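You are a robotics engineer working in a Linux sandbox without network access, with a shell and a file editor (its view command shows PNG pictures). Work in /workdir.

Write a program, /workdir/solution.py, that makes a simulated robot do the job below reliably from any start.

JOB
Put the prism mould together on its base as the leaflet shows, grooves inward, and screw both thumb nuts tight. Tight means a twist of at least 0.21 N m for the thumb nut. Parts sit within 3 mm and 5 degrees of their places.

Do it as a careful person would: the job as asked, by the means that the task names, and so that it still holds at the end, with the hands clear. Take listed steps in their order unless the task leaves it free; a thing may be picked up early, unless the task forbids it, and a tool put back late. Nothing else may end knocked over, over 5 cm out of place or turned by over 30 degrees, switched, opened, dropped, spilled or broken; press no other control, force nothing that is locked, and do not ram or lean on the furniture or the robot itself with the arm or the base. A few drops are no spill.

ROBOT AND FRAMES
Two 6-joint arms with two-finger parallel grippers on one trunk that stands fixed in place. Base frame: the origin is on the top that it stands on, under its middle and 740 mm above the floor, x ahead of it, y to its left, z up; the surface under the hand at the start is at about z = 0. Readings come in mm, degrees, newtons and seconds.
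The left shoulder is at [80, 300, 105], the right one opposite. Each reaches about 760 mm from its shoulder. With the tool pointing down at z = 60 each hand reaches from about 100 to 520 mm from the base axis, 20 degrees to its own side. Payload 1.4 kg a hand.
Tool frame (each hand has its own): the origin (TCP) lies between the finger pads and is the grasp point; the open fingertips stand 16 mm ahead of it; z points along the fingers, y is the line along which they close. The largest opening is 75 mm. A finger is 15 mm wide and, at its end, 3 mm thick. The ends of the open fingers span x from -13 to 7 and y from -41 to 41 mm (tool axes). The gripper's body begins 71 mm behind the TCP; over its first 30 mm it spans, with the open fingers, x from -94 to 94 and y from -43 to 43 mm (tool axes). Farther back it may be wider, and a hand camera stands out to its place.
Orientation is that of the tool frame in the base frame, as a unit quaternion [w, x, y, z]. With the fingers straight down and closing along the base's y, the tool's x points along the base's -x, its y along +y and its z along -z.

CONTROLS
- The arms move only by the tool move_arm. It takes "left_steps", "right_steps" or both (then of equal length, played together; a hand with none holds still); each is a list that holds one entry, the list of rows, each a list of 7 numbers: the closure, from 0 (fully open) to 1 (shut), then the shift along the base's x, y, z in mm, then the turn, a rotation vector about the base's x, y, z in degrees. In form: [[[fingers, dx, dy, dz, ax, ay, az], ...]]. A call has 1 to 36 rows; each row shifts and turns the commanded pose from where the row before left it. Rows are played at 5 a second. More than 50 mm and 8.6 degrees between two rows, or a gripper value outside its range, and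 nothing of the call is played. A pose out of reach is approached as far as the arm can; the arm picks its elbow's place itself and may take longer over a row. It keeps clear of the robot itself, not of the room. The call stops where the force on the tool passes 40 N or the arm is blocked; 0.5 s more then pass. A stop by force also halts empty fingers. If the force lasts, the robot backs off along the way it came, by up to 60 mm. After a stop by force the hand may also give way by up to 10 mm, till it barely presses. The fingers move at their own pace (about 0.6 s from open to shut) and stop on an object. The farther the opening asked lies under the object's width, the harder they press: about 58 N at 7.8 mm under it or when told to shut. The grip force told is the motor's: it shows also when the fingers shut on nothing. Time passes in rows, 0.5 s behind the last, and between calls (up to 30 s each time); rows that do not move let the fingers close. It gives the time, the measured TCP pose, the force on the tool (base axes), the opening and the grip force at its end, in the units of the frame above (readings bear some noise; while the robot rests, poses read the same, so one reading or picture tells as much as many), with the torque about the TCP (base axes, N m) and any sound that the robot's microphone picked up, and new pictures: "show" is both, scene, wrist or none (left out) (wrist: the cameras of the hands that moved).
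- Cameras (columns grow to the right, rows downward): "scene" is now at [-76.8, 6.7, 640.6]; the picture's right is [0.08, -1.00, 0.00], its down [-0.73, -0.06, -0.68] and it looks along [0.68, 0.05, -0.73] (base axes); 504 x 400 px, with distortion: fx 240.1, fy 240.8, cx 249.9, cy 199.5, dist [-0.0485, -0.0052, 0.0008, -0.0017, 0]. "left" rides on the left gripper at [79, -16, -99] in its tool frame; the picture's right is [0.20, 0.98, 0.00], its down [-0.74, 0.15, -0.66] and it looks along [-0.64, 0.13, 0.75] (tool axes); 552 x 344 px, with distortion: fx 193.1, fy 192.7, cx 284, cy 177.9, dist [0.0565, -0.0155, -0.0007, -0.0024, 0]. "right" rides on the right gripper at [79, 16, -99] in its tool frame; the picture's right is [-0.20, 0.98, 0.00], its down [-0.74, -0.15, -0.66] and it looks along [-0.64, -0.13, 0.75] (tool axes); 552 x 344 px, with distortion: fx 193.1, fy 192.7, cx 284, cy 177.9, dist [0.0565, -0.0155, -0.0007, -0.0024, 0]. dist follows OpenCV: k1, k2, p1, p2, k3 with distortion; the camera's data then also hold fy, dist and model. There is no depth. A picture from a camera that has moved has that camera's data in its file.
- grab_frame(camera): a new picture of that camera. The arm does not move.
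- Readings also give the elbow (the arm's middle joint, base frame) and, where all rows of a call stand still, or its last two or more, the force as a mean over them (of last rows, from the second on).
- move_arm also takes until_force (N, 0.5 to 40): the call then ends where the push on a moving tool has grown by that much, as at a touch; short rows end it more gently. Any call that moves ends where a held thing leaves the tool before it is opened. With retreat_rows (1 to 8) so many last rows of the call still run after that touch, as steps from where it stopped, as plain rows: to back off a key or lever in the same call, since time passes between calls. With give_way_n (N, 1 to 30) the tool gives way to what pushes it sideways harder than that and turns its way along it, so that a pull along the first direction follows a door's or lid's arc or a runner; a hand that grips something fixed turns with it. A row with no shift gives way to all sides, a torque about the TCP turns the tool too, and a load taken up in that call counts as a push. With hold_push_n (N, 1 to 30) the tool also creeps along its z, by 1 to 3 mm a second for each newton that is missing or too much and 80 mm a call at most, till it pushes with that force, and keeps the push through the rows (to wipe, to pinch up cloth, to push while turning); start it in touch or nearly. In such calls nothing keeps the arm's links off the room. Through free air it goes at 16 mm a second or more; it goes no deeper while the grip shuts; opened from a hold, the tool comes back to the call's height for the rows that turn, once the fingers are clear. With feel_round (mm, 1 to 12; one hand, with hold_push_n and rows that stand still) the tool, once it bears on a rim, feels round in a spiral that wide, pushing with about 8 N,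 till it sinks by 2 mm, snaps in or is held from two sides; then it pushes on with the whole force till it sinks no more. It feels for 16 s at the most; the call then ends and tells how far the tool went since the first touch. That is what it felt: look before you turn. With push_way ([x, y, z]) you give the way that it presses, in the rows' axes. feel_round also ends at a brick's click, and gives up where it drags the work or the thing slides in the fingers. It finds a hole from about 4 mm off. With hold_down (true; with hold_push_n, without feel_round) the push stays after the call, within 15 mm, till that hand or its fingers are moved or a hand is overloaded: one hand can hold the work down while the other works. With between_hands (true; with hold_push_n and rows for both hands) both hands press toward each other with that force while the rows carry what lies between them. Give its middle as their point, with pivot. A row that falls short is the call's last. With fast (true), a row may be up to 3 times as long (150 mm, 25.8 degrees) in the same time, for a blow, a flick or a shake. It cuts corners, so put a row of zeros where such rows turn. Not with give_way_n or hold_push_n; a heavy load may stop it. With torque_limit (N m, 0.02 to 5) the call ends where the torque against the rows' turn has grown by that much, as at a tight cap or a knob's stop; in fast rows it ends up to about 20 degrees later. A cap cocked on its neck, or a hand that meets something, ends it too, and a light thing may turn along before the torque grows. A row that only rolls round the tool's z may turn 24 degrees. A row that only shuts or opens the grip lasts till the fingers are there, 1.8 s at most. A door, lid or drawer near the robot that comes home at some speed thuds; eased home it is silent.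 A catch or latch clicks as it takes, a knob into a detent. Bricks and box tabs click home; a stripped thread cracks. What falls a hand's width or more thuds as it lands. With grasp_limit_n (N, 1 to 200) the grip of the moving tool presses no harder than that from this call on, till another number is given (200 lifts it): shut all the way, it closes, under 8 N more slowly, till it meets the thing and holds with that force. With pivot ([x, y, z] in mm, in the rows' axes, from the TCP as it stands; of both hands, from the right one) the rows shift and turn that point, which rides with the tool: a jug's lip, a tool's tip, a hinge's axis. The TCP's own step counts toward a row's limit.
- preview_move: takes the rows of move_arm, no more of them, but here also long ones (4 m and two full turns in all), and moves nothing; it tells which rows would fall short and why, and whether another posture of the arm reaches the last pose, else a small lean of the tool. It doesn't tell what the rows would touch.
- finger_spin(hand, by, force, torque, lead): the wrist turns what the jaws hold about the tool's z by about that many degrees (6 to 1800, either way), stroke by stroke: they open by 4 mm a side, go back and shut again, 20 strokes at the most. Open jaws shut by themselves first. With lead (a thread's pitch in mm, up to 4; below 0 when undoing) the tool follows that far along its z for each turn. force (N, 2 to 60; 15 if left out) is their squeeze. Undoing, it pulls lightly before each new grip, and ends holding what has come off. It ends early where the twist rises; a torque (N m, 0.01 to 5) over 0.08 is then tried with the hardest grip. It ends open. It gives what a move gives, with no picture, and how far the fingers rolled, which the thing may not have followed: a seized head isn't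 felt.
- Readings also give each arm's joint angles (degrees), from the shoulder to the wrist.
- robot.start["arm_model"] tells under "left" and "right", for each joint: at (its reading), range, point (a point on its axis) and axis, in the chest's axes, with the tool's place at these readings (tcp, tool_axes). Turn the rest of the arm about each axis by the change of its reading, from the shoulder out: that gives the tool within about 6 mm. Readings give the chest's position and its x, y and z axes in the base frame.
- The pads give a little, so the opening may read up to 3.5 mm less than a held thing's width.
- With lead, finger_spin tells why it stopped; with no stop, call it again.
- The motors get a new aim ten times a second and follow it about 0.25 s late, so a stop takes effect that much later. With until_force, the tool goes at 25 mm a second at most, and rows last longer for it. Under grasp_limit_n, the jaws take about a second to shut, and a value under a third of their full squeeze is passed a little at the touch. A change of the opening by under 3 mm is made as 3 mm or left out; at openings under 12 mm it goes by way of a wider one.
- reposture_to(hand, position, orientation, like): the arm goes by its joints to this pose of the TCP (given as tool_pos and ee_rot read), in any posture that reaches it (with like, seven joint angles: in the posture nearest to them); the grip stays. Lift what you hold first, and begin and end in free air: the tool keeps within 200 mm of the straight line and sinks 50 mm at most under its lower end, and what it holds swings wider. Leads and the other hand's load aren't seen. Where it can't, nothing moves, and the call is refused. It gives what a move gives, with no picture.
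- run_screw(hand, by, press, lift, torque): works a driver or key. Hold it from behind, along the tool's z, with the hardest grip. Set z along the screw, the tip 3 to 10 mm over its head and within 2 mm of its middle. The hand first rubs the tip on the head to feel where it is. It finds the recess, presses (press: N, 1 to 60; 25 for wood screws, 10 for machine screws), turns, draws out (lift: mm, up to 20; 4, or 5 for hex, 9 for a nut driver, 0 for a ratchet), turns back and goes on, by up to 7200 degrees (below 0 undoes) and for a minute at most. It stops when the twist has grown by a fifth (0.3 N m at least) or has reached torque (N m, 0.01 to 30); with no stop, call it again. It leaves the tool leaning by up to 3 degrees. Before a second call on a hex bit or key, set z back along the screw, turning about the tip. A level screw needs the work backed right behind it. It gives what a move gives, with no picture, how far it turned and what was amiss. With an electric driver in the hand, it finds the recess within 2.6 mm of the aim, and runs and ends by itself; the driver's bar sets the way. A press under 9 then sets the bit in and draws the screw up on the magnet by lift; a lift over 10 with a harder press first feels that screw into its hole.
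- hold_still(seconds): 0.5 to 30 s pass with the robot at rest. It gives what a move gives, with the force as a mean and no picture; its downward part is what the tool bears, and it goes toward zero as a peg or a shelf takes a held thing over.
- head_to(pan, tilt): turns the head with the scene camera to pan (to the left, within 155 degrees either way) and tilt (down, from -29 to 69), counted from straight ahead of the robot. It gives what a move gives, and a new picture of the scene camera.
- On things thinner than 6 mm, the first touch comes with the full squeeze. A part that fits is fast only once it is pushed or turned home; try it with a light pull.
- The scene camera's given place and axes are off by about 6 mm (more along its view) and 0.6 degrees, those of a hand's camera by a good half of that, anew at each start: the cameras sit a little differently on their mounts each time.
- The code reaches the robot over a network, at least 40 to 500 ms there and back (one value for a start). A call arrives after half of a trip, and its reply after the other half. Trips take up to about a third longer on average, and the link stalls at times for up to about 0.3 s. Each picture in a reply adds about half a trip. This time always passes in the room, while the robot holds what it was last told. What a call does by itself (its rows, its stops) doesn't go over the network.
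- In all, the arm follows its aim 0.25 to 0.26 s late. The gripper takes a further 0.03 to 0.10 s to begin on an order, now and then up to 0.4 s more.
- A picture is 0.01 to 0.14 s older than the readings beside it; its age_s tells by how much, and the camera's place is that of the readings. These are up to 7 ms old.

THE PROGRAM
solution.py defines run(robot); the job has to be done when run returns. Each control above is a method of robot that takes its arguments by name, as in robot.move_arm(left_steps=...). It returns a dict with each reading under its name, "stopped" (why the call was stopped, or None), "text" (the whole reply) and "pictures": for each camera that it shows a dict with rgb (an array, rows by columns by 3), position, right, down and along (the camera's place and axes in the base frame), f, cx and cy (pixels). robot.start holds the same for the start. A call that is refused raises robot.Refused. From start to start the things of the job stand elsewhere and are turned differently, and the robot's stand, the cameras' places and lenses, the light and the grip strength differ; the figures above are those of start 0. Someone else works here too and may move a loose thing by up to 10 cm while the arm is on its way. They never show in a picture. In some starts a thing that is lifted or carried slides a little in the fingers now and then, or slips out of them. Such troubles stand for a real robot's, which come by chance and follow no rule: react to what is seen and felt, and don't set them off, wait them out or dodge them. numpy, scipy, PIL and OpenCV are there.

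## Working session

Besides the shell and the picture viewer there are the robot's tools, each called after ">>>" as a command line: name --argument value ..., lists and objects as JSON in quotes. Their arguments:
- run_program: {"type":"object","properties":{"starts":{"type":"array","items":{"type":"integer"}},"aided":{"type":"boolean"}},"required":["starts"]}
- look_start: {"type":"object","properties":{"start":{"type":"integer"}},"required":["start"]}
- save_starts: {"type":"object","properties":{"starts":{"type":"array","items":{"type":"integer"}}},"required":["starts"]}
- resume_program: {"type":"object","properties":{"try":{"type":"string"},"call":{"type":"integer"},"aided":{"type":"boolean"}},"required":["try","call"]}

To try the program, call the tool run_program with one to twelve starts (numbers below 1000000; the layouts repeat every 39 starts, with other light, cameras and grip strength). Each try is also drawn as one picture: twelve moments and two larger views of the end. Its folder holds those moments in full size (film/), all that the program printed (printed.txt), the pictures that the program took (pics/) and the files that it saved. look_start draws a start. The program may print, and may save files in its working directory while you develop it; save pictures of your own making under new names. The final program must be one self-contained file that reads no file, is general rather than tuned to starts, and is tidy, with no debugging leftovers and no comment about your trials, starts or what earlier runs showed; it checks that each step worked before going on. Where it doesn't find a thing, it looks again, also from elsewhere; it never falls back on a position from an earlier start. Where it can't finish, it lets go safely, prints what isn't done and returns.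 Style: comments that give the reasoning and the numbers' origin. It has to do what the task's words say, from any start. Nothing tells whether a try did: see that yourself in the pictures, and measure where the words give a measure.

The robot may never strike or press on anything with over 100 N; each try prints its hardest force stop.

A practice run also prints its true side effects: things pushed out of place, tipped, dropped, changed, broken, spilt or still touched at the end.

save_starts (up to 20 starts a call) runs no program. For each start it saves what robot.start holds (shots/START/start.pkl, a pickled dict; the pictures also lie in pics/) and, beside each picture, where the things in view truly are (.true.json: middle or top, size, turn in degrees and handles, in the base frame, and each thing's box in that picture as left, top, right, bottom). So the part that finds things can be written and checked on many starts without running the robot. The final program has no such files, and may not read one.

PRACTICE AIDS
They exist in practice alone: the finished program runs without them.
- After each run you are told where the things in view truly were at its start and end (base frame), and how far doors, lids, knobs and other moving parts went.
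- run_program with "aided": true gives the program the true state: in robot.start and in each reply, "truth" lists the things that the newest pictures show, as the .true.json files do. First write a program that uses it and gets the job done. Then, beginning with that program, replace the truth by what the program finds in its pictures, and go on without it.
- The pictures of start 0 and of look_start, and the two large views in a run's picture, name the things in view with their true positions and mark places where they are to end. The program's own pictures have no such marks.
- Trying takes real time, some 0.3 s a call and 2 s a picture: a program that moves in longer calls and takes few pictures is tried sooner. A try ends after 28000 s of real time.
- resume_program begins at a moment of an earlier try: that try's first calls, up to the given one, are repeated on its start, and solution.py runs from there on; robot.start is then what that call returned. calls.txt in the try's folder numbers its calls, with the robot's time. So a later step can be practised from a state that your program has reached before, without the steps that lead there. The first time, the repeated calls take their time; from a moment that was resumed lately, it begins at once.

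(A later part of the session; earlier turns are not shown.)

```bash
cd /workdir; cat src/f_job.py | head -420
```

```text
# ---------------------------------------------------------------------------- ways to hold a part

def grip(x, y, z, yaw, lean):
    """A tool pose in a part's frame; `lean` tilts the hand toward its camera's side."""
    return upright(x, y, z, yaw) @ FINGERS_DOWN @ pose(rotation=turn((0, -lean, 0)))


def bar_grips(shifts, leans, x=0.0, top=WALL_HEIGHT, yaws=(0,)):
    """Grips across a bar, 8 mm under its top and shifted along it toward the camera, with costs."""
    return [(upright(x, yaw=yaw) @ grip(-shift, 0, top - 8, 0, lean), cost + abs(lean - leans[0]) / 10)
            for yaw in yaws for shift, cost in shifts.items() for lean in leans]


class Handling:
    def __init__(self, weight, width, spare, grips, turns, entry, end=(0, 0, 0)):
        self.weight = weight    # from how far it pulls the arm down
        self.width = width      # between the pads
        self.spare = spare      # room left on each side while the fingers go down over it
        self.grips = grips      # tool poses in the part's frame, with costs
        self.turns = turns      # turns about its upright axis that leave it the same
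        self.entry = entry      # how far above its seat it meets what guides it
        self.end = end          # one of the two points of its underside that have to go in


ANY_TURN = range(0, 360, 10)
HANDLING = {
    # The fingers must pass beside the stud, so a plate is held 17 mm past its middle.
    'plate': Handling(7.2, 12, 9, bar_grips({-17: 0, 45: 4}, (0, -5, 5, 10, 15, 20), yaws=(0, 180)), [0], FENCE_TOP - BASE_TOP, (95, 0, 0)),
    # Held toward the camera, a wall shows it the end that goes into the groove.
    'wall': Handling(5.2, 10, 9, bar_grips({20: 0, 10: 0.5, 30: 0.5, 0: 1.5}, (5, 0, 10, 15, 20, 25, 30)), [0, 180], WALL_HEIGHT, (83, 0, 0)),
    # A fallen wall is only 10 mm high, so the fingertips go right down to the floor.
    'fallen wall': Handling(5.2, 40, 4.5, [(grip(0, 0, 16, yaw, 0), 0) for yaw in (0, 180)], [0], 0, (83, 0, 0)),
    'hopper': Handling(5.5, 5, 9, bar_grips({15: 0, 0: 0.5, 30: 1}, (20, 10, 15, 25, 30, 35, 40), 25, HOPPER_HEIGHT, (90, -90)),
                       [0, 180], STUD_TOP - BASE_TOP - WALL_HEIGHT, (0, STUD_Y, 0)),
    # The fingertips stand 16 mm ahead of the tool's origin, so they end 3 mm above a ring's underside.
    'collar': Handling(0.5, 22, 8, [(grip(0, 0, 20, 0, lean), lean / 10) for lean in (0, 10, 20)], ANY_TURN,
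                       STUD_TOP - BASE_TOP - WALL_HEIGHT - EAR_HEIGHT),
    'nut': Handling(0.7, 27.5, 8, [(grip(0, 0, 19, 0, 0), 0)], ANY_TURN,
                    STUD_TOP - BASE_TOP - WALL_HEIGHT - EAR_HEIGHT - COLLAR_HEIGHT - THREAD),
}
# A wall is taken from the other hand well to one side of it, and leaning, since it is held high.
OFFERED_GRIPS = bar_grips({40: 0, 30: 1}, (25, 20, 30))

# What may have happened to a thing since it was last seen (see View.correct).
PUSHED = (6, 6, 0, 0, 0, 3)             # on the table
SLID = (4, 0.1, 4, 0.3, 4, 0.3)         # between the pads, in tool axes
SHIFTED = (4, 2, 3, 1.5, 2, 1)          # on the base
TWIST = 0.45            # N m above what is read while the nut runs free: the 0.21 asked, and room for error
ROUND_NUT = 44.0        # the opening at which the fingers go round a nut
NUT_SEAT = BASE_TOP + WALL_HEIGHT + EAR_HEIGHT + COLLAR_HEIGHT
MAST = np.array([(0, 0, z, 55) for z in range(0, 300, 20)])      # the robot keeps its hands out of these balls
SCREWED = (0, 0, 3, 0, 0, 0)            # on a stud
PLAY = (0.6, 0.6, 0.02, 0.1, 0.1, 0.3)  # what a seat leaves open


def drawn_in(T):
    """For a level hand, the pose 100 mm back with the fingers down. Swung while level, it would sweep far out."""
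    return pose(T[:3, 3] - 100 * T[:3, 2], turn(90 * np.cross(T[:3, 2], (0, 0, -1))) @ T[:3, :3])


def role(kind):
    """A fallen wall is a wall all the same."""
    return kind.split()[-1]


# ---------------------------------------------------------------------------- the job

class Job:
    def __init__(self, robot):
        self.robot, self.belief = robot, Belief()
        self.left, self.right = self.arms = [Arm(robot, name, self.belief) for name in ('left', 'right')]
        self.scene = Thing(self.belief, 'camera', camera_pose(robot.start['pictures']['scene']), (5, 4, 5, 0.4, 0.4, 0.4))
        self.parts = [Thing(self.belief, kind, np.eye(4), np.zeros(6)) for kind in LOOKS for _ in range(LOOKS[kind].count)]
        self.base, self.lost = self.parts[0], set(self.parts)
        self.placed, self.origins = {}, {}      # the parts by their steps; where each was taken from
        self.out = set(self.arms)               # the arms that are not parked
        self.meeting_place = self.dropped_at = np.eye(4)
        for arm in self.arms:
            View(robot.start['pictures'][arm.name], arm.camera, []).correct([[arm.fingers]])

    @property
    def things(self):
        """The parts whose places are known."""
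        return [part for part in self.parts if part not in self.lost and part.parent not in self.lost]

    def other(self, arm):
        return self.right if arm is self.left else self.left

    # ---- seeing

    def view(self, arm):
        view = View(arm.picture(), arm.camera, self.things)
        for piece in gripper_pieces(arm.opening):
            view.block(carry(inv(arm.camera.local), piece), 3)
        return view

    def look(self, arm, jolts=()):
        """Takes a picture with this hand and corrects the belief; gives the things that it showed."""
        for thing in self.things:
            if thing.parent is None:
                self.belief.loosen(thing.slot, (0.05, 0.05, 0, 0, 0, 0.02))
        mould = [self.base, *self.placed.values()]
        groups = [mould] + [[thing] for thing in self.things if thing not in mould]
        groups = [group for group in groups if norm(group[0].pose[:2, 3] - arm.pose[:2, 3]) < 160 + 40 * (group is mould)]
        if arm.opening > FULL_OPENING - 0.6 and arm.closure == 0:
            groups.append([arm.fingers])
        return self.view(arm).correct(groups, jolts)

    def see(self, arm, jolts):
        """A look that has to show all these things."""
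        found = self.look(arm, jolts)
        for thing in jolts:
            if thing not in found or thing.marks > 15 and thing.match < 0.45:
                if thing.parent is self.base and thing not in self.placed.values():
                    self.lost.add(thing)
                raise Trouble(f'the {thing.kind} is not where it was expected')

    def search(self, view):
        """Takes up those of the lost parts that this view shows."""
        search, b = Search(view), self.belief
        search.cover(self.things)
        for kind in LOOKS:
            missing = [part for part in self.parts if part in self.lost and role(part.kind) == role(kind)]
            finds = search.find(kind)
            if kind == 'fallen wall':       # any pale strip looks like one, so it counts only in the row where one was dropped
                finds = (T for T in finds if (np.abs((inv(self.dropped_at) @ T)[:2, 3]) < (60, 190)).all())
            for part, T in zip(missing, finds):
                if part is self.base:       # it looks the same both ways round, but the parts on it are counted from one end
                    T = T @ upright(yaw=180 * (T[:3, 0] @ part.pose[:3, 0] < 0))
                elif self.base not in self.lost and (np.abs((inv(self.base.pose) @ T)[:2, 3]) < BASE_SIZE).all():
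                    T = lifted(T, BASE_TOP - T[2, 3])
                self.lost.remove(part)
                view.things, part.kind = self.things, kind
                part.put(T, (4, 4, 0, 0, 0, 2))
                if kind == 'plate':
                    view.face(part)
                # Fitted from a wide doubt, its place gets tied to the camera's error.
                b.loosen(part.slot, (15, 15, 0.02 if part is self.base else 0.3, 0.01, 0.01, 0))
                b.x, b.P = view.fit([part], b.x, (2.5, 2))[:2]
                b.loosen(part.slot, (1.5, 1.5, 0, 0, 0, 0.7))
                search.cover(self.things)
                print('found', kind, part.pose[:3, 3], round(yaw_of(part.pose), 1))
        return search

    def survey(self):
        """Finds all loose parts afresh, with the arms out of the way; the hands look for what stays hidden."""
        self.park(*self.arms)
        self.lost |= {part for part in self.parts if part.parent is None}
        picture = self.robot.grab_frame(camera='scene')['pictures']['scene']
        self.meeting_place = self.search(View(picture, self.scene, self.things)).meeting_place()
        for arm in self.arms:
            if self.base not in self.lost:      # the base's known shape shows how far the arm's readings are off
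                self.look_from(arm, self.base.pose @ upright(-50, 60 * arm.side))
                self.see(arm, {self.base: PUSHED})
        for pan, arm in itertools.product((0, -60, 45), self.arms):
            if self.lost:
                self.look_from(arm, self.beside(arm, pan))
                self.look(arm)
                self.search(self.view(arm))
        if self.base in self.lost:
            raise Trouble('the base is not to be seen')

    def look_from(self, arm, spot):
        self.park(self.other(arm))
        arm.closure = 0.0
        self.travel(arm, lifted(spot, 135) @ FINGERS_DOWN)

    # ---- keeping clear

    def clearance(self, arm, poses, opening, without=None, load=None):
        """Distance, at each tool pose, between the hand (with its load) and the other parts' edges."""
        housing = carry(arm.camera.local, corners((-21, 21), (-21, 21), (-25, 0)))
        pieces = gripper_pieces(opening) + [housing]
        if load:
            pieces += [carry(load.local, corners(*box.T)) for box in load.shape.boxes]
        hulls = [np.unique(ConvexHull(piece).equations.round(3), axis=0) for piece in pieces]
        others = [thing for thing in self.things if thing not in (without, load)]
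        balls = np.vstack([MAST] + [np.c_[carry(thing.pose, thing.shape.point), np.abs(thing.shape.radius)][::2] for thing in others])
        points, radii = balls[:, :3], balls[:, 3]
        result = []
        for T in poses:
            near = norm(points - T[:3, 3], axis=1) < 190
            local = carry(inv(T), points[near])
            result.append(min(((local @ hull[:, :3].T + hull[:, 3]).max(1) - radii[near]).min(initial=99) for hull in hulls))
        return np.array(result)

    def travel(self, arm, goal):
        """Goes up, across and down to `goal`, as low as leaves 15 mm of room on the way across."""
        if arm.pose[2, 2] > -0.5:
            arm.move(drawn_in(arm.pose))
        start, ways = arm.pose, []
        lowest = max(start[2, 3], goal[2, 3])
        for height in np.arange(lowest, max(lowest + 20, 220), 10):
            a, b = lifted(start, height - start[2, 3]), lifted(goal, height - goal[2, 3])
            across = arm.swing(a, b, 200)
            room = self.clearance(arm, arm.poses_at(across), arm.opening, load=arm.held).min()
            ways.append((min(room, 15) - 0.05 * height, a, across, b))      # beside the mast, height gains nothing
            if room > 15:
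                break
        _, a, across, b = max(ways, key=lambda way: way[0])
        self.out.add(arm)
        arm.follow([*arm.line(start, a, 100), *across, *arm.line(b, goal, 100)])

    def beside(self, arm, pan):
        """A spot on the table near the arm's foot, turned outward by `pan` from straight ahead."""
        return pose(arm.points[0] * (1, 1, 0)) @ upright(yaw=pan * arm.side) @ upright(215)

    def park(self, *arms):
        """Swings the hands out to their own sides, where they hide little and are in no one's way."""
        for arm in arms:
            if arm in self.out and not arm.held:
                self.travel(arm, lifted(self.beside(arm, 45), 135) @ FINGERS_DOWN)
                self.out.remove(arm)

    # ---- choosing a grip

    def strain(self, arm, part, poses, rise, opening):
        """Cost of working at each tool pose: joints near their limits, the hand near other things."""
        poses = np.array(poses)
        room = np.minimum(arm.room(poses), arm.room(lifted(poses, rise)))
        cost = np.maximum(4 - room, 0) + 10 * np.maximum(-room, 0)
        gap = self.clearance(arm, poses[room > -6], opening, without=part)
        cost[room > -6] += 0.5 * np.maximum(6 - gap, 0) + 5 * np.maximum(1.5 - gap, 0)
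        return cost + np.abs(arm.joints_for(poses)[:, 5]) / 100

    def choose(self, arm, part, goal, rise):
        """The grip, and the turns of the part and of its goal, with which both ends are easiest."""
        how, costs = HANDLING[part.kind], []
        holds, own_costs = zip(*OFFERED_GRIPS if part.parent in self.arms else how.grips)
        for T, up, spare in ((part.pose, 45, how.spare), (goal, rise, 3)):
            poses = [T @ upright(yaw=yaw) @ hold for hold in holds for yaw in how.turns]
            costs.append(self.strain(arm, part, poses, up, how.width + 2 * spare).reshape(len(holds), -1))
        total = costs[0].min(1) + costs[1].min(1) + own_costs
        k = total.argmin()
        print('choose', arm.name, part.kind, k, costs[0][k].min(), costs[1][k].min())
        over = part.shape.boxes[:, 1, 2].max() - holds[k][2, 3] + 16
        return Plan(total[k], arm, holds[k], over, how.turns[costs[0][k].argmin()], how.turns[costs[1][k].argmin()])

    # ---- picking up

    def grasp(self, arm, part, force=200):
        arm.set_opening(0, grasp_limit_n=force)
        print('  closed', arm.opening, arm.reply[arm.name + '_grip_force'])
        if not -4 < arm.opening - HANDLING[part.kind].width < 2:
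            raise Trouble(f'the fingers closed to {arm.opening:.0f} mm on the {part.kind}')

    def hover(self, part, plan):
        """Goes over a part and finds it from close by. Gives False if it faces the other way than planned."""
        arm, b = plan.arm, self.belief
        part.anchor = part.anchor @ upright(yaw=plan.pick_turn)
        self.park(self.other(arm))
        arm.closure = 0.0
        self.travel(arm, lifted(part.pose @ plan.hold, plan.over + 35))
        if role(part.kind) in ('plate', 'wall'):      # pushed lengthwise, most of its edges would still match
            along = np.r_[25 * part.local[:2, 0], np.zeros(4)]
            b.P[part.slot, part.slot] += np.outer(along, along)
        self.see(arm, {part: PUSHED})
        return not (part.kind == 'plate' and self.view(arm).face(part))

    def pick(self, part, plan):
        how, arm, hold, over = HANDLING[part.kind], plan.arm, plan.hold, plan.over
        arm.closure = 1 - (how.width + 2 * how.spare) / FULL_OPENING
        arm.move(lifted(part.pose @ hold, over + 6), speed=60)
        self.see(arm, {part: PUSHED})
        arm.move(part.pose @ hold, speed=50)
        self.see(arm, {part: PUSHED})
        for _ in range(4):
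            if not arm.inch(part.pose @ hold, np.zeros(3), 40, hover=0, tolerance=1.0):
                break
        print('  grasp miss', step_between(arm.pose, part.pose @ hold))
        self.grasp(arm, part)
        giver = self.other(arm) if self.other(arm).held else None
        # Where it can be put back: a wall from the other hand has room where this hand found its plate.
        self.origins[part] = self.origins[self.placed['plate', arm.side]] if giver else part.pose
        # The pads centre it and square it up; along them it stays as it stood.
        part.hand_over(arm, (0.4, 3, 0.3, 2, 0.3, 2))
        part.constrain(inv(hold), (99, 0.3, 99, 0.6, 99, 0.4))
        arm.held, arm.load = part, (carry(part.local, (0, 0, part.shape.boxes[:, 1, 2].max() / 2)), how.weight)
        arm.band_doubt[:, 0, 0] += (0.03 * how.weight) ** 2
        if giver:
            giver.held, giver.load = None, NO_LOAD
            giver.set_opening(FULL_OPENING)
            arm.relax()
            giver.move(giver.pose @ upright(z=-45), speed=40)
            self.park(giver)
        else:
            arm.move(lifted(arm.pose, 25), speed=50)
        self.see(arm, {part: SLID})
        print('  held', step_between(inv(hold), part.local), arm.reply[arm.name + '_force'])

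    # ---- putting down

    def heights(self, part, goal):
        """How far the two ends of the part's underside are above their places."""
        ends = np.outer((1, -1), HANDLING[part.kind].end)
        return (carry(part.pose, ends) - carry(goal, ends))[:, 2]

    def over(self, arm, goal, height):
        """The tool pose that has the held part at `height` above its goal."""
        return lifted(goal, height) @ inv(arm.held.local)

    def line_up(self, arm, goal, entry):
        """Inches the held part over the mouth of its seat; gives how far that shifted it."""
        part, before = arm.held, arm.held.pose
        for tolerance in (0.5, 0.5, 0.5, 0.6, 0.6, 0.7, 0.7, 0.8, 0.9, 1.0):
            if not arm.inch(self.over(arm, goal, entry), part.local[:3, 3], norm(HANDLING[part.kind].end), 5, tolerance):
                break
            print('     inch', step_between(lifted(goal, entry), part.pose), 'step', arm.last[0], 'short', arm.last[1])
        return norm(step_between(before, part.pose)[:3])

    def enter(self, arm, goal, jolts):
        """Lets the lined-up part into the mouth of its seat; gives whether both its ends are well inside."""
        part, entry = arm.held, HANDLING[arm.held.kind].entry
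        for depth in (4, 9, 14):        # a loaded shoulder may stick
            arm.sink(part.local[:3, 3], self.heights(part, goal()).mean() - entry + depth)
            print('  touch', step_between(lifted(goal(), entry), part.pose))
            if self.heights(part, goal()).mean() < entry - 0.5:
                break
        for depth in (13, 19):
            arm.move(self.over(arm, goal(), entry - depth), speed=25, free=False)
            self.belief.loosen(self.base.slot, (0.3, 0.3, 0, 0, 0, 0.1))
            self.belief.loosen(part.slot, (0.3, 0.1, 0.3, 0.3, 0.5, 0.2))
            self.see(arm, jolts)
            print('  entered', self.heights(part, goal()) - entry, step_between(goal(), part.pose), arm.reply[arm.name + '_force'])
            inside = entry - self.heights(part, goal()).max()
            if not 1.5 < inside < 4.5:      # the lead-in is about 1.5 mm deep; short of that it rests on the rim
                break
        return inside >= 4.5

    def insert(self, arm, part, seat):
        """Lowers the held part into its seat, a function that gives its pose on the base."""
        how = HANDLING[part.kind]
        jolts = {self.base: PUSHED, part: SLID}

        def goal():
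            return self.base.pose @ seat()

        aside = upright(15, -12 * np.sign(seat()[1, 3])) if part.kind == 'plate' else np.eye(4)
        self.travel(arm, self.over(arm, self.base.pose @ aside @ seat(), how.entry + 28))
        self.belief.loosen(part.slot, (0.7, 0.1, 0.7, 0.2, 0.7, 0.1))
        self.see(arm, jolts)
        arm.move(self.over(arm, goal(), how.entry + 7), speed=40)
        for attempt in range(4):
            for _ in range(4):
                self.see(arm, jolts)
                print('  align', step_between(lifted(goal(), how.entry), part.pose), 'short', arm.last[1])
                if self.line_up(arm, goal(), how.entry) < 3:
                    break
            if self.enter(arm, goal, jolts):
                break
            arm.move(self.over(arm, goal(), how.entry + 8), speed=40, free=False)
            arm.relax()
        else:
            raise Trouble(f'the {part.kind} does not go in')
        if not self.lower(arm, goal()):
            raise Trouble(f'the {part.kind} does not go down to its seat')
        self.belief.loosen(self.base.slot, (0.5, 0.5, 0, 0, 0, 0.2))
        self.let_go(arm)
        part.put(seat(), PLAY, self.base)
        self.see(arm, {self.base: PUSHED, part: SHIFTED})
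        miss = step_between(seat(), part.local)
        print('  placed', miss, part.match)
        if norm(miss[:2]) > 3 or abs(miss[2]) > 3.5 or norm(miss[3:]) > 5:
            raise Trouble(f'the {part.kind} does not sit in its place')

    def lower(self, arm, goal):
        """Lets the held part down till it stands; gives whether that is at its goal.

        The soft arm presses with 0.7 N per mm that it aims too deep. Under that push, the height
        as reckoned from the joints may be up to 4 mm too great.
        """
        part, height = arm.held, np.inf
        for depth in (4, 9, 14):
            arm.move(self.over(arm, goal, -depth), speed=40, free=False)
            print('  down', self.heights(part, goal), step_between(goal, part.pose), arm.reply[arm.name + '_force'])
            before, height = height, self.heights(part, goal).max()
            if height < 2 or before - 0.5 < height < 5:
                break
        return self.heights(part, goal).mean() < 5

    def let_go(self, arm):
        part = arm.held
        part.hand_over(None, (0.5, 0.5, 0.5, 0.5, 0.5, 0.3))
        arm.held, arm.load = None, NO_LOAD
        arm.relax()
        arm.set_opening(max(HANDLING[part.kind].width, arm.opening) + 8)
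        arm.band_doubt[:, 0, 0] += (0.03 * HANDLING[part.kind].weight) ** 2
        arm.move(lifted(arm.pose, 35), speed=50)

    def set_down(self, arm, spot):
        """Stands the held part on the table, turned as suits the hand."""
        part = arm.held
        spots = [spot @ upright(yaw=yaw) for yaw in HANDLING[part.kind].turns]
        spot = spots[self.strain(arm, part, [self.over(arm, T, 0) for T in spots], 30, arm.opening + 8).argmin()]
        self.park(self.other(arm))
        self.travel(arm, self.over(arm, spot, 25))
        self.look(arm, {part: SLID})
        arm.move(self.over(arm, spot, 6), speed=40)
        self.lower(arm, spot)
        self.let_go(arm)
        part.put(upright(*part.pose[:2, 3], spot[2, 3], yaw_of(part.pose)), (2, 2, 0.02, 0.01, 0.01, 1))

    # ---- screwing

    def arc(self, arm, nut, step=7.5):
        """Joint angles, `step` degrees apart, for the longest clockwise turn that the hand can make about a nut."""
        centre = upright(*nut.pose[:2, 3], NUT_SEAT + 18)
        poses = np.array([centre @ upright(yaw=yaw) @ FINGERS_DOWN for yaw in np.arange(0, 360, step)])
        q, fits = arm.joints_for(poses), arm.room(poses) > 0.5
        order = np.argsort(arm.clockwise * q[:, 5])
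        runs = [list(run) for ok, run in itertools.groupby(order, lambda i: fits[i]) if ok]
        path = q[max(runs, key=len, default=[])]
        if len(path) * step < 45:
            raise Trouble('a nut is out of reach')
        return path

    def reach_round(self, arm, nut):
        """Puts the open fingers round a nut on its stud."""
        arm.closure = 1 - ROUND_NUT / FULL_OPENING
```

```bash
cd /workdir; sed -n 420,640p src/f_job.py
```

```text
        arm.closure = 1 - ROUND_NUT / FULL_OPENING
        self.park(self.other(arm))
        self.travel(arm, lifted(arm.poses_at(self.arc(arm, nut)[:1])[0], 35))
        self.see(arm, {self.base: PUSHED, nut: SCREWED})
        arm.move(arm.poses_at(self.arc(arm, nut)[:1])[0], speed=40)

    def wind_back(self, arm, nut):
        """Takes the open fingers round the nut to where a stroke begins, and centres them."""
        path = self.arc(arm, nut)
        arm.follow([*path[arm.clockwise * (path[:, 5] - arm.joints[5]) < 0][::-1], path[0]])
        self.see(arm, {self.base: PUSHED, nut: SCREWED})
        for _ in range(3):
            if not arm.inch(arm.poses_at(self.arc(arm, nut)[:1])[0], np.zeros(3), 0, hover=0, tolerance=1.5):
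                break
        print('  stroke', len(path), 'nut', nut.local[2, 3], 'off', step_between(arm.pose, nut.pose)[:3])

    def end_stroke(self, arm, nut, start):
        """Lets go of the nut, which has followed the last joint since that stood at `start`; gives the angle."""
        angle = arm.clockwise * (arm.joints[5] - start)
        nut.anchor = lifted(nut.anchor, -angle / 360 * PITCH)
        self.belief.loosen(nut.slot, (0.05, 0.05, 0.2, 0, 0, 0))
        arm.closure = 1 - ROUND_NUT / FULL_OPENING
        arm.relax()
        return angle

    def run_down(self, side):
        """Screws a nut down to just above its collar.

        Tightened alone, it would tip the hopper about the end plate and lift the other ear off.
        """
        arm, nut = self.left if side > 0 else self.right, self.placed['nut', side]
        self.reach_round(arm, nut)
        idle = []
        for _ in range(40):
            self.wind_back(arm, nut)
            left = nut.local[2, 3] - NUT_SEAT - 0.65
            if left < 0.2:
                arm.idle_twist = np.median(idle or [arm.idle_twist])
                return
            if len(idle) > 6 and left > THREAD - 2:
                break
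            self.grasp(arm, nut, 20)
            start = arm.joints[5]
            if arm.follow(self.arc(arm, nut)[:int(left / PITCH * 360 / 7.5) + 1], free=False, torque_limit=0.3):
                idle.append(arm.twist())
            print('    w', arm.opening, arm.reply[arm.name + '_force'], arm.reply[arm.name + '_torque'], arm.lag)
            self.end_stroke(arm, nut, start)
        raise Trouble('a nut does not go down its thread')

    def tighten(self, arm, nut):
        """Turns a nut on till it takes the twist.

        Against a tight nut, the soft wrist builds up 0.14 N m for each degree. So the steps are
        short enough to read the twist after each of them and stop in time.
        """
        self.reach_round(arm, nut)
        for _ in range(6):
            self.wind_back(arm, nut)
            self.grasp(arm, nut)
            start, twist, path = arm.joints[5], 0, self.arc(arm, nut, 1.25)
            while twist < TWIST and len(path) > 3:
                path = path[3 if twist < 0.15 else 1:]
                arm.follow(path[:1], free=False)
                twist = arm.twist() - arm.idle_twist
                print('    twist', round(twist, 2), arm.lag, round(arm.joints[5], 1), arm.opening)
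            print('TIGHT', arm.name, self.end_stroke(arm, nut, start))
            if twist >= TWIST:
                arm.move(lifted(arm.pose, 35), speed=50)
                if abs(nut.local[2, 3] - NUT_SEAT) > 2.5:
                    raise Trouble('a nut has jammed before reaching its collar')
                return
        raise Trouble('a nut does not get tight')

    # ---- the steps

    def seat(self, step):
        """Where the part of this step belongs, in the base's frame."""
        kind, where = step
        if kind == 'plate':         # its grooves, on its -y side, face the middle
            return upright(0, where * PLATE_Y, BASE_TOP, 90 - 90 * where)
        if kind == 'wall':          # between the grooves' floors, as the plates truly stand in their holders
            a, b = (carry(self.placed['plate', side].local, (where * side, -2, 0)) for side in (1, -1))
            return upright(*(a + b)[:2] / 2, BASE_TOP, np.arctan2(a[1] - b[1], a[0] - b[0]) / RAD)
        below = {'hopper': 0, 'collar': EAR_HEIGHT, 'nut': EAR_HEIGHT + COLLAR_HEIGHT + THREAD}[kind]
        return upright(0, where * STUD_Y, BASE_TOP + WALL_HEIGHT + below)

    def held_out(self, arm):
        """The pose in which a level hand offers a fallen wall: top up, clear of the studs, in the other hand's reach."""
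        spot = np.array([260, -70 * arm.side, 163])
        x, y, _ = spot - arm.points[0]
        return upright(*spot, np.arctan2(y, x) / RAD - 90) @ pose(rotation=turn((90, 0, 0)))

    def stand_up(self, part):
        """Lifts a fallen wall by its edges and holds it out upright; gives the hand that is to take it.

        No hand can set it down that way, as one finger is then beneath it.
        """
        if (inv(part.pose) @ self.dropped_at)[1, 3] > 0:        # its top has fallen away from where it stood
            part.anchor = part.anchor @ upright(yaw=180)
        plan = min((self.choose(arm, part, self.held_out(arm), 0) for arm in self.arms), key=lambda plan: plan.cost)
        if plan.cost > 60:
            raise Trouble('no hand can take the fallen wall')
        arm = plan.arm
        # It is held by the half that will lie away from the other hand.
        plan = plan._replace(hold=pose((-15 * arm.side, 0, 16), plan.hold[:3, :3]))
        self.belief.loosen(part.slot, (0, 0, 2, *np.abs(part.local[:3, 0]) * 6))     # it may lie on a tray's rim
        self.hover(part, plan)
        self.pick(part, plan)
        level = self.over(arm, self.held_out(arm), 0)
        self.travel(arm, drawn_in(level))
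        arm.move(level)
        self.look(arm, {part: SLID})
        part.kind, self.origins[part] = 'wall', self.origins[part] @ STOOD_UP
        part.put(part.local @ STOOD_UP, (3, 3, 3, 2, 2, 2), arm)
        return self.other(arm)

    def fetch(self, step):
        """Picks up a part for this step with a hand that can also put it in; gives the plan."""
        kind, _ = step
        goal, rise = self.base.pose @ self.seat(step), HANDLING[kind].entry + 12
        loose = [part for part in self.things if role(part.kind) == kind and part not in self.placed.values()]
        if not loose:
            raise Trouble(f'no {kind} is to be seen')
        # A fallen wall comes last, when its neighbours are out of the fingers' way.
        part = min(loose, key=lambda part: (part.kind != kind, norm(part.pose[:2, 3] - goal[:2, 3])))
        arms = self.arms if part.kind == kind else [self.stand_up(part)]
        for _ in range(3):
            plan = min((self.choose(arm, part, goal, rise) for arm in arms), key=lambda plan: plan.cost)
            direct = plan.cost < 12
            if not direct and kind in ('collar', 'nut') and norm((part.pose - self.meeting_place)[:2, 3]) > 30:
                # Neither hand reaches both the part and its seat, so it is passed on by way of the table.
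                plan = min((self.choose(arm, part, self.meeting_place, 30) for arm in self.arms), key=lambda plan: plan.cost)
                self.hover(part, plan)
                self.pick(part, plan)
                self.set_down(plan.arm, self.meeting_place)
            elif plan.cost > 60:
                break
            elif self.hover(part, plan):
                self.pick(part, plan)
                return part, plan
        raise Trouble(f'no hand can take the {kind} to its place')

    def place(self, step):
        print('STEP', step)
        part, plan = self.fetch(step)
        self.insert(plan.arm, part, lambda: self.seat(step) @ upright(yaw=plan.seat_turn))
        self.placed[step] = part

    def recover(self):
        """Empties the hands and takes them up out of the way."""
        for arm in sorted(self.arms, key=lambda arm: arm.held is not None):
            part = arm.held
            if part and arm.opening > HANDLING[part.kind].width - 4.5:
                self.set_down(arm, self.origins[part])
            elif part:
                part.put(part.pose, np.zeros(6))
                self.lost.add(part)
                arm.held, arm.load, self.dropped_at = None, NO_LOAD, part.pose
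            elif arm.closure == 1:
                arm.set_opening(min(arm.opening + 16, FULL_OPENING))
            if arm in self.out:
                arm.move(lifted(arm.pose, max(125 - arm.pose[2, 3], 5)), speed=60)

    def persist(self, action):
        """Does a step; after a trouble it looks at everything afresh and tries again."""
        for attempt in range(6):
            try:
                if attempt or self.base in self.lost:
                    self.recover()
                    self.survey()
                return action()
            except (Trouble, self.robot.Refused) as trouble:
                print('Trouble:', trouble)
        raise Trouble('six attempts have failed')

    def tighten_both(self):
        """Tightening the second nut may ease the first, so that is tried again."""
        for arm in (self.left, self.right, self.left):
            self.tighten(arm, self.placed['nut', arm.side])

    def steps(self):
        for step in STEPS:
            yield f'put the {step[0]} at {step[1]} in its place', partial(self.place, step)
            if step[0] == 'nut':
                yield f'screw the nut at {step[1]} down', partial(self.run_down, step[1])
        yield 'tighten both nuts', self.tighten_both

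    def assemble(self):
        steps = list(self.steps())
        try:
            while steps:
                self.persist(steps[0][1])
                steps.pop(0)
        except Trouble:
            print('Not done:', '; '.join(name for name, _ in steps))
        for _ in range(3):
            try:
                self.recover()
                return self.park(*self.arms)
            except (Trouble, self.robot.Refused) as trouble:
                print('Trouble:', trouble)


# `over` is the lift from the grip that puts the fingertips level with the part's top.
Plan = namedtuple('Plan', 'cost arm hold over pick_turn seat_turn')
STEPS = [('plate', 1), ('plate', -1), *(('wall', x) for x in GROOVES[::-1]), ('hopper', 0),
         ('collar', -1), ('collar', 1), ('nut', -1), ('nut', 1)]


def run(robot):
    Job(robot).assemble()
```

```bash
cd /workdir; cat src/a_geometry.py src/b_shapes.py
```

```text
"""Assembles the prism mould: end plates, walls, hopper, collars, thumb nuts (the leaflet's order).

The parts fit with about 1.5 mm of lead-in, while the arms' readings are off by several
millimetres and degrees. So one Kalman filter holds the errors of both arms and cameras and the
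pose of every part, and each picture corrects it by matching the parts' edges. All moves are
planned in that corrected frame. Units are mm and degrees throughout.
"""
import itertools
from collections import namedtuple
from functools import partial

import cv2
import numpy as np
from scipy.spatial import ConvexHull
from scipy.spatial.transform import Rotation

RAD = np.pi / 180
inv = np.linalg.inv
norm = np.linalg.norm


class Trouble(Exception):
    """A step has not worked; the message says what was seen or felt."""


# ---------------------------------------------------------------------------- rigid motions

def turn(vector):
    """Rotation matrix (or a stack of them) of a rotation vector in degrees."""
    return Rotation.from_rotvec(np.array(vector, float), degrees=True).as_matrix()


def turn_vector(matrix):
    return Rotation.from_matrix(matrix).as_rotvec(degrees=True)


def pose(position=(0, 0, 0), rotation=np.eye(3)):
    T = np.eye(4)
    T[:3, :3], T[:3, 3] = rotation, position
    return T


def upright(x=0.0, y=0.0, z=0.0, yaw=0.0):
    return pose((x, y, z), turn((0, 0, yaw)))


def yaw_of(T):
    return np.arctan2(T[1, 0], T[0, 0]) / RAD


def carry(T, points):
    return np.asarray(points) @ T[:3, :3].T + T[:3, 3]


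def nudge(T, step):
    """T shifted by step[:3] and turned about its own origin by step[3:], in its parent's axes."""
    return pose(T[:3, 3] + step[:3], turn(step[3:]) @ T[:3, :3])


def step_between(A, B):
    """The step for which nudge(A, step) is B."""
    return np.r_[B[:3, 3] - A[:3, 3], turn_vector(B[:3, :3] @ A[:3, :3].T)]


def lifted(T, height):
    return upright(z=height) @ T


def twist_map(origin, axes=np.eye(3)):
    """Maps a small step about `origin`, in `axes`, to the same motion about the world's origin."""
    return np.block([[axes, np.cross(origin, axes.T).T * RAD], [np.zeros((3, 3)), axes]])


def corners(xs, ys, zs):
    return np.array(list(itertools.product(xs, ys, zs)), float)


FINGERS_DOWN = pose(rotation=np.diag([-1.0, 1.0, -1.0]))


# ---------------------------------------------------------------------------- the parts' shapes
# Sizes were measured by fitting these edges to hand-camera pictures. Each part's origin is the
# middle of its underside.

BASE_SIZE = 107.5, 135.0        # half its length and width
BASE_TOP = 10.0         # thickness of the base plate
FENCE_TOP = 20.0        # top of the holders that take the end plates
WALL_HEIGHT = 40.0      # of walls and end plates alike
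STUD_Y, STUD_TOP = 118.0, 102.0
PLATE_Y = 86.0          # middle of the holders' slots
GROOVES = (-75.0, -25.0, 25.0, 75.0)
HOPPER_HEIGHT, EAR_HEIGHT = 28.0, 8.0
COLLAR_HEIGHT, NUT_HEIGHT = 24.0, 16.0
THREAD, PITCH = 8.0, 1.25       # a nut slides down the stud's plain tip and has this far left to be screwed
TRAY_FLOOR = 4.0

# How a picture changes across an edge, going into the part: (brighter, greener, bluer).
ANY, BRIGHTER, DARKER = (0, 0, 0), (1, 0, 0), (-1, 0, 0)
LESS_GREEN, BLUER = (0, -1, 0), (0, 0, 1)
UP, NONE = (0, 0, 1), (0, 0, 0)


class Shape:
    """A part as points along its visible edges, and as boxes that hide what lies behind them."""
    SPACING = 2.0

    def __init__(self, slack):
        self._rows, self.boxes = [], []
        self.slack = slack      # how far its edges may seem off, as their chamfers catch the light

    def line(self, a, b, change=ANY, inward=NONE, face=NONE, radius=0.0):
        """An edge seen only from the side of `face`; with a radius, a cylinder's outline."""
        a, b = np.array(a, float), np.array(b, float)
        n = max(1, int(round(norm(b - a) / self.SPACING)))
        edge = self._rows[-1][-1] + 1 if self._rows else 0
        for u in (np.arange(n) + 0.5) / n:
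            self._rows.append([*(a + u * (b - a)), *((b - a) / n), *inward, *face, *change, radius, edge])

    def rim(self, points, z, change, skip=()):
        """The edges of a level face that lies to the left of the closed chain `points`."""
        points = np.c_[points, np.full(len(points), z)]
        for i, (a, b) in enumerate(zip(points, np.roll(points, -1, 0))):
            if i not in skip:
                self.line(a, b, change, np.cross(UP, b - a) / norm(b - a), UP)

    def rectangle(self, xs, ys, z, change, hole=False, skip=()):
        (x0, x1), (y0, y1) = sorted(xs), sorted(ys)
        self.rim([(x0, y0), (x1, y0), (x1, y1), (x0, y1)][::-1 if hole else 1], z, change, skip)

    def circle(self, y, z, radius, change, hole=False, sides=12, skip=()):
        angles = np.arange(sides) * 2 * np.pi / sides * (-1 if hole else 1)
        radius *= 2 / (1 + np.cos(np.pi / sides))       # the chords straddle the circle
        self.rim(np.c_[radius * np.cos(angles), y + radius * np.sin(angles)], z, change, skip)

    def foot(self, x, y, z=0.0):
        """The lower edges of a block with half sizes x and y."""
        for s in (1, -1):
            self.line((-x, s * y, z), (x, s * y, z), face=(0, s, 0))
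            self.line((s * x, -y, z), (s * x, y, z), face=(s, 0, 0))

    def cylinder(self, y, z0, z1, radius):
        for r in (radius, -radius):
            self.line((0, y, z0), (0, y, z1), radius=r)

    def solid(self, xs, ys, zs):
        self.boxes.append(np.sort(np.array([xs, ys, zs], float).T, 0))

    def finish(self, period=180):
        """`period` is the turn after which it looks the same from above."""
        rows, self.period = np.array(self._rows), period
        self.point, self.along, self.inward, self.face, self.change = np.split(rows[:, :15], 5, 1)
        self.radius, self.edge = rows[:, 15], rows[:, 16].astype(int)
        self.boxes = np.array(self.boxes).reshape(-1, 2, 3)
        self.top = np.flatnonzero(self.point[:, 2] == self.point[0, 2])      # the rim of the face drawn first
        return self


def base_shape():
    s = Shape(0.2)
    s.rectangle((-107.1, 107.1), (-134.3, 134.3), BASE_TOP, LESS_GREEN)
    s.solid((-107.5, 107.5), (-135, 135), (0, BASE_TOP))
    for v in (1, -1):
        s.cylinder(v * STUD_Y, 12, 74, 4.0)
        s.cylinder(v * STUD_Y, 84, 100.5, 3.85)
        s.circle(v * STUD_Y, 102.4, 3.0, ANY, sides=8)
        s.solid((-2.8, 2.8), (v * STUD_Y - 2.8, v * STUD_Y + 2.8), (BASE_TOP, STUD_TOP))
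        for u in (1, -1):       # a holder: inner fence, outer fence, end stop
            s.rectangle((u * 83.6, u * 103.2), (v * 73.55, v * 78.15), FENCE_TOP, BRIGHTER)
            s.rectangle((u * 70.1, u * 103.2), (v * 94.0, v * 98.5), FENCE_TOP, BRIGHTER)
            s.rectangle((u * 96.9, u * 101.6), (v * 79.5, v * 93), FENCE_TOP, BRIGHTER, skip=(0, 2))
            for x, ys in ((84, (73, 79)), (70.5, (93, 99.5)), (96, (79, 93))):
                s.solid((u * x, u * 103.5), (v * ys[0], v * ys[1]), (BASE_TOP, FENCE_TOP))
    return s.finish()


def plate_shape():
    """The grooves are on the -y side, 11 wide and 4 deep, and flare out at the top."""
    s = Shape(0.22)
    top = [(94.8, 5.85), (-94.8, 5.85), (-94.8, -6)]
    for x in GROOVES:
        top += [(x - 6.8, -6), (x - 6.8, -1.75), (x + 6.8, -1.75), (x + 6.8, -6)]
    s.rim(top + [(94.8, -6)], WALL_HEIGHT, BRIGHTER, skip=range(3, 19, 2))
    for x, u in itertools.product(GROOVES, (1, -1)):    # a flare that faces the camera is as bright as the top
        for half, z, face in ((6.9, WALL_HEIGHT, u), (5.5, WALL_HEIGHT - 1.6, -u)):
            s.line((x + u * half, -6, z), (x + u * half, -2, z), BRIGHTER, (u, 0, 0), (face, 0, 0))
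    s.solid((-95, 95), (-2, 6), (0, WALL_HEIGHT))
    s.line((-95, 6, 0), (95, 6, 0), face=(0, 1, 0))
    lands = np.r_[-95, np.add.outer(GROOVES, (-5.4, 5.4)).ravel(), 95].reshape(-1, 2)
    for x0, x1 in lands:
        s.solid((x0, x1), (-6, 0), (0, WALL_HEIGHT - 2.5))
        s.line((x0, -6, 0), (x1, -6, 0), face=(0, -1, 0))
        for x in (x0, x1):
            s.line((x, -6, 2), (x, -6, 36), face=(0, -1, 0))
    for x in (-95, 95):
        s.line((x, 6, 2), (x, 6, 38), face=(0, 1, 0))
    return s.finish()


def wall_shape():
    s = Shape(0.35)
    s.rectangle((-82.7, 82.7), (-4.25, 4.25), WALL_HEIGHT, BRIGHTER)
    s.foot(83.5, 5)
    for x, y, _ in corners((-83.5, 83.5), (-5, 5), [0]):
        s.line((x, y, 2), (x, y, 38))
    s.solid((-83.5, 83.5), (-5, 5), (0, WALL_HEIGHT))
    return s.finish()


def fallen_wall_shape():
    """A wall on its side, with its top toward +y."""
    s = Shape(0.35)
    s.rectangle((-82.7, 82.7), (-19.3, 19.3), 10, BRIGHTER)
    s.foot(83.5, 20)
    s.solid((-83.5, 83.5), (-20, 20), (0, 10))
    return s.finish()


def hopper_shape():
    """A frame of 5 mm walls with two dividers along y, and an ear for each stud."""
    s = Shape(0.12)
    s.rectangle((-75, 75), (-85, 85), HOPPER_HEIGHT, BLUER)
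    for xs in ((-70, -27.5), (-22.5, 22.5), (27.5, 70)):
        s.rectangle(xs, (-80, 80), HOPPER_HEIGHT, BLUER, hole=True)
    for v in (1, -1):
        s.solid((v * 70, v * 75), (-85, 85), (0, HOPPER_HEIGHT))
        s.solid((v * 22.5, v * 27.5), (-85, 85), (0, HOPPER_HEIGHT))
        s.solid((-75, 75), (v * 80, v * 85), (0, HOPPER_HEIGHT))
        s.solid((-13, 13), (v * 85, v * 130), (0, EAR_HEIGHT))
        s.circle(v * STUD_Y, EAR_HEIGHT, 4.65, BLUER, hole=True, sides=10)
        s.circle(v * STUD_Y, EAR_HEIGHT, 14, BLUER, skip=range(7, 11) if v > 0 else range(1, 5))
        s.line((v * 75, -85, 0), (v * 75, 85, 0), BLUER, (0, 0, 1), (v, 0, 0))
        for u in (1, -1):
            s.line((u * 13, v * 86, EAR_HEIGHT), (u * 13, v * 110, EAR_HEIGHT), BLUER, (-u, 0, 0), UP)
            s.line((u * 13, v * 85, 0), (u * 75, v * 85, 0), BLUER, (0, 0, 1), (0, v, 0))
    return s.finish()


def ring_shape(radius, bore, height, hub=0.0):
    """A collar, or a nut, whose wide head stands on a hub that can't be seen from above."""
    s = Shape(0.15)
    s.circle(0, height, radius, BRIGHTER, sides=16)
    s.circle(0, height, bore, BRIGHTER, hole=True, sides=10)
    if not hub:
        s.cylinder(0, 1, height - 1, radius)
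    for a in np.arange(16) * 22.5:
        out, side, up = turn((0, 0, a)).T
        s.line(radius * (0.99 * out - 0.2 * side) + hub * up, radius * (0.99 * out + 0.2 * side) + hub * up, face=out)
    for a in (25 * RAD, 45 * RAD, 65 * RAD):
        x, y = radius * np.cos(a), radius * np.sin(a)
        s.solid((-x, x), (-y, y), (hub, height))
    return s.finish(1)


SHAPES = {'base': base_shape(), 'plate': plate_shape(), 'wall': wall_shape(), 'hopper': hopper_shape(),
          'collar': ring_shape(11.0, 4.55, COLLAR_HEIGHT), 'nut': ring_shape(13.8, 4.2, NUT_HEIGHT, 5.15),
          'fallen wall': fallen_wall_shape()}
STOOD_UP = pose((0, -20, 5), turn((-90, 0, 0)))      # a wall's own frame in that of the fallen wall

# A finger is a wedge. In tool axes, with y counted outward from its pad: the chain of its outer
# front edge from the tip back, and the edge of the pad that lies away from the camera.
FINGER_FRONT = np.array([(6.35, 3.03, 13.42), (6.63, 7.5, -12.37), (6.8, 24.98, -54.55), (6.35, 25.22, -61.87)])
FINGER_BACK = np.array([(-8.18, -0.34, 11.34), (-56.4, 2.63, -42.4)])
FINGER_TIP = np.array([8.17, -0.31, 14.53])
FULL_OPENING = 75.0


def finger_shape(camera_side):
    """The outline of the fully open fingers; it shows the filter where the camera sits."""
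    s = Shape(0.0)
    for v in (1, -1):
        tip, *front, back0, back1 = (np.vstack([FINGER_TIP, FINGER_FRONT, FINGER_BACK])
                                     + (0, FULL_OPENING / 2, 0)) * (1, v, 1)
        for a, b in list(zip(front, front[1:]))[:3 if v == camera_side else 2]:
            s.line(a + 0.1 * (b - a), a + 0.87 * (b - a), DARKER, (0, -v, 0))
        s.line(back0 + 0.05 * (back1 - back0), back0 + 0.7 * (back1 - back0), DARKER, (0, v, 0))
        s.line(tip, front[0], DARKER, (0, 0, -1))
    return s.finish()


def gripper_pieces(opening):
    """Convex pieces that enclose the fingers, their carriages and the gripper's body."""
    w = opening / 2
    pieces = [corners((-94, -6), (-45, 45), (-70, -95)), corners((-70, 7), (-w - 26, w + 26), (-61, -72))]
    for v in (1, -1):
        tip, knee, shoulder, root = (corners((7, back), (v * w, v * (w + thick)), [z]) for back, thick, z in
                                     ((-8, 3, 16), (-29, 7.5, -12), (-66, 25, -54), (-70, 25, -62)))
        pieces += [np.vstack([tip, knee]), np.vstack([knee, shoulder, root])]
    return pieces
```

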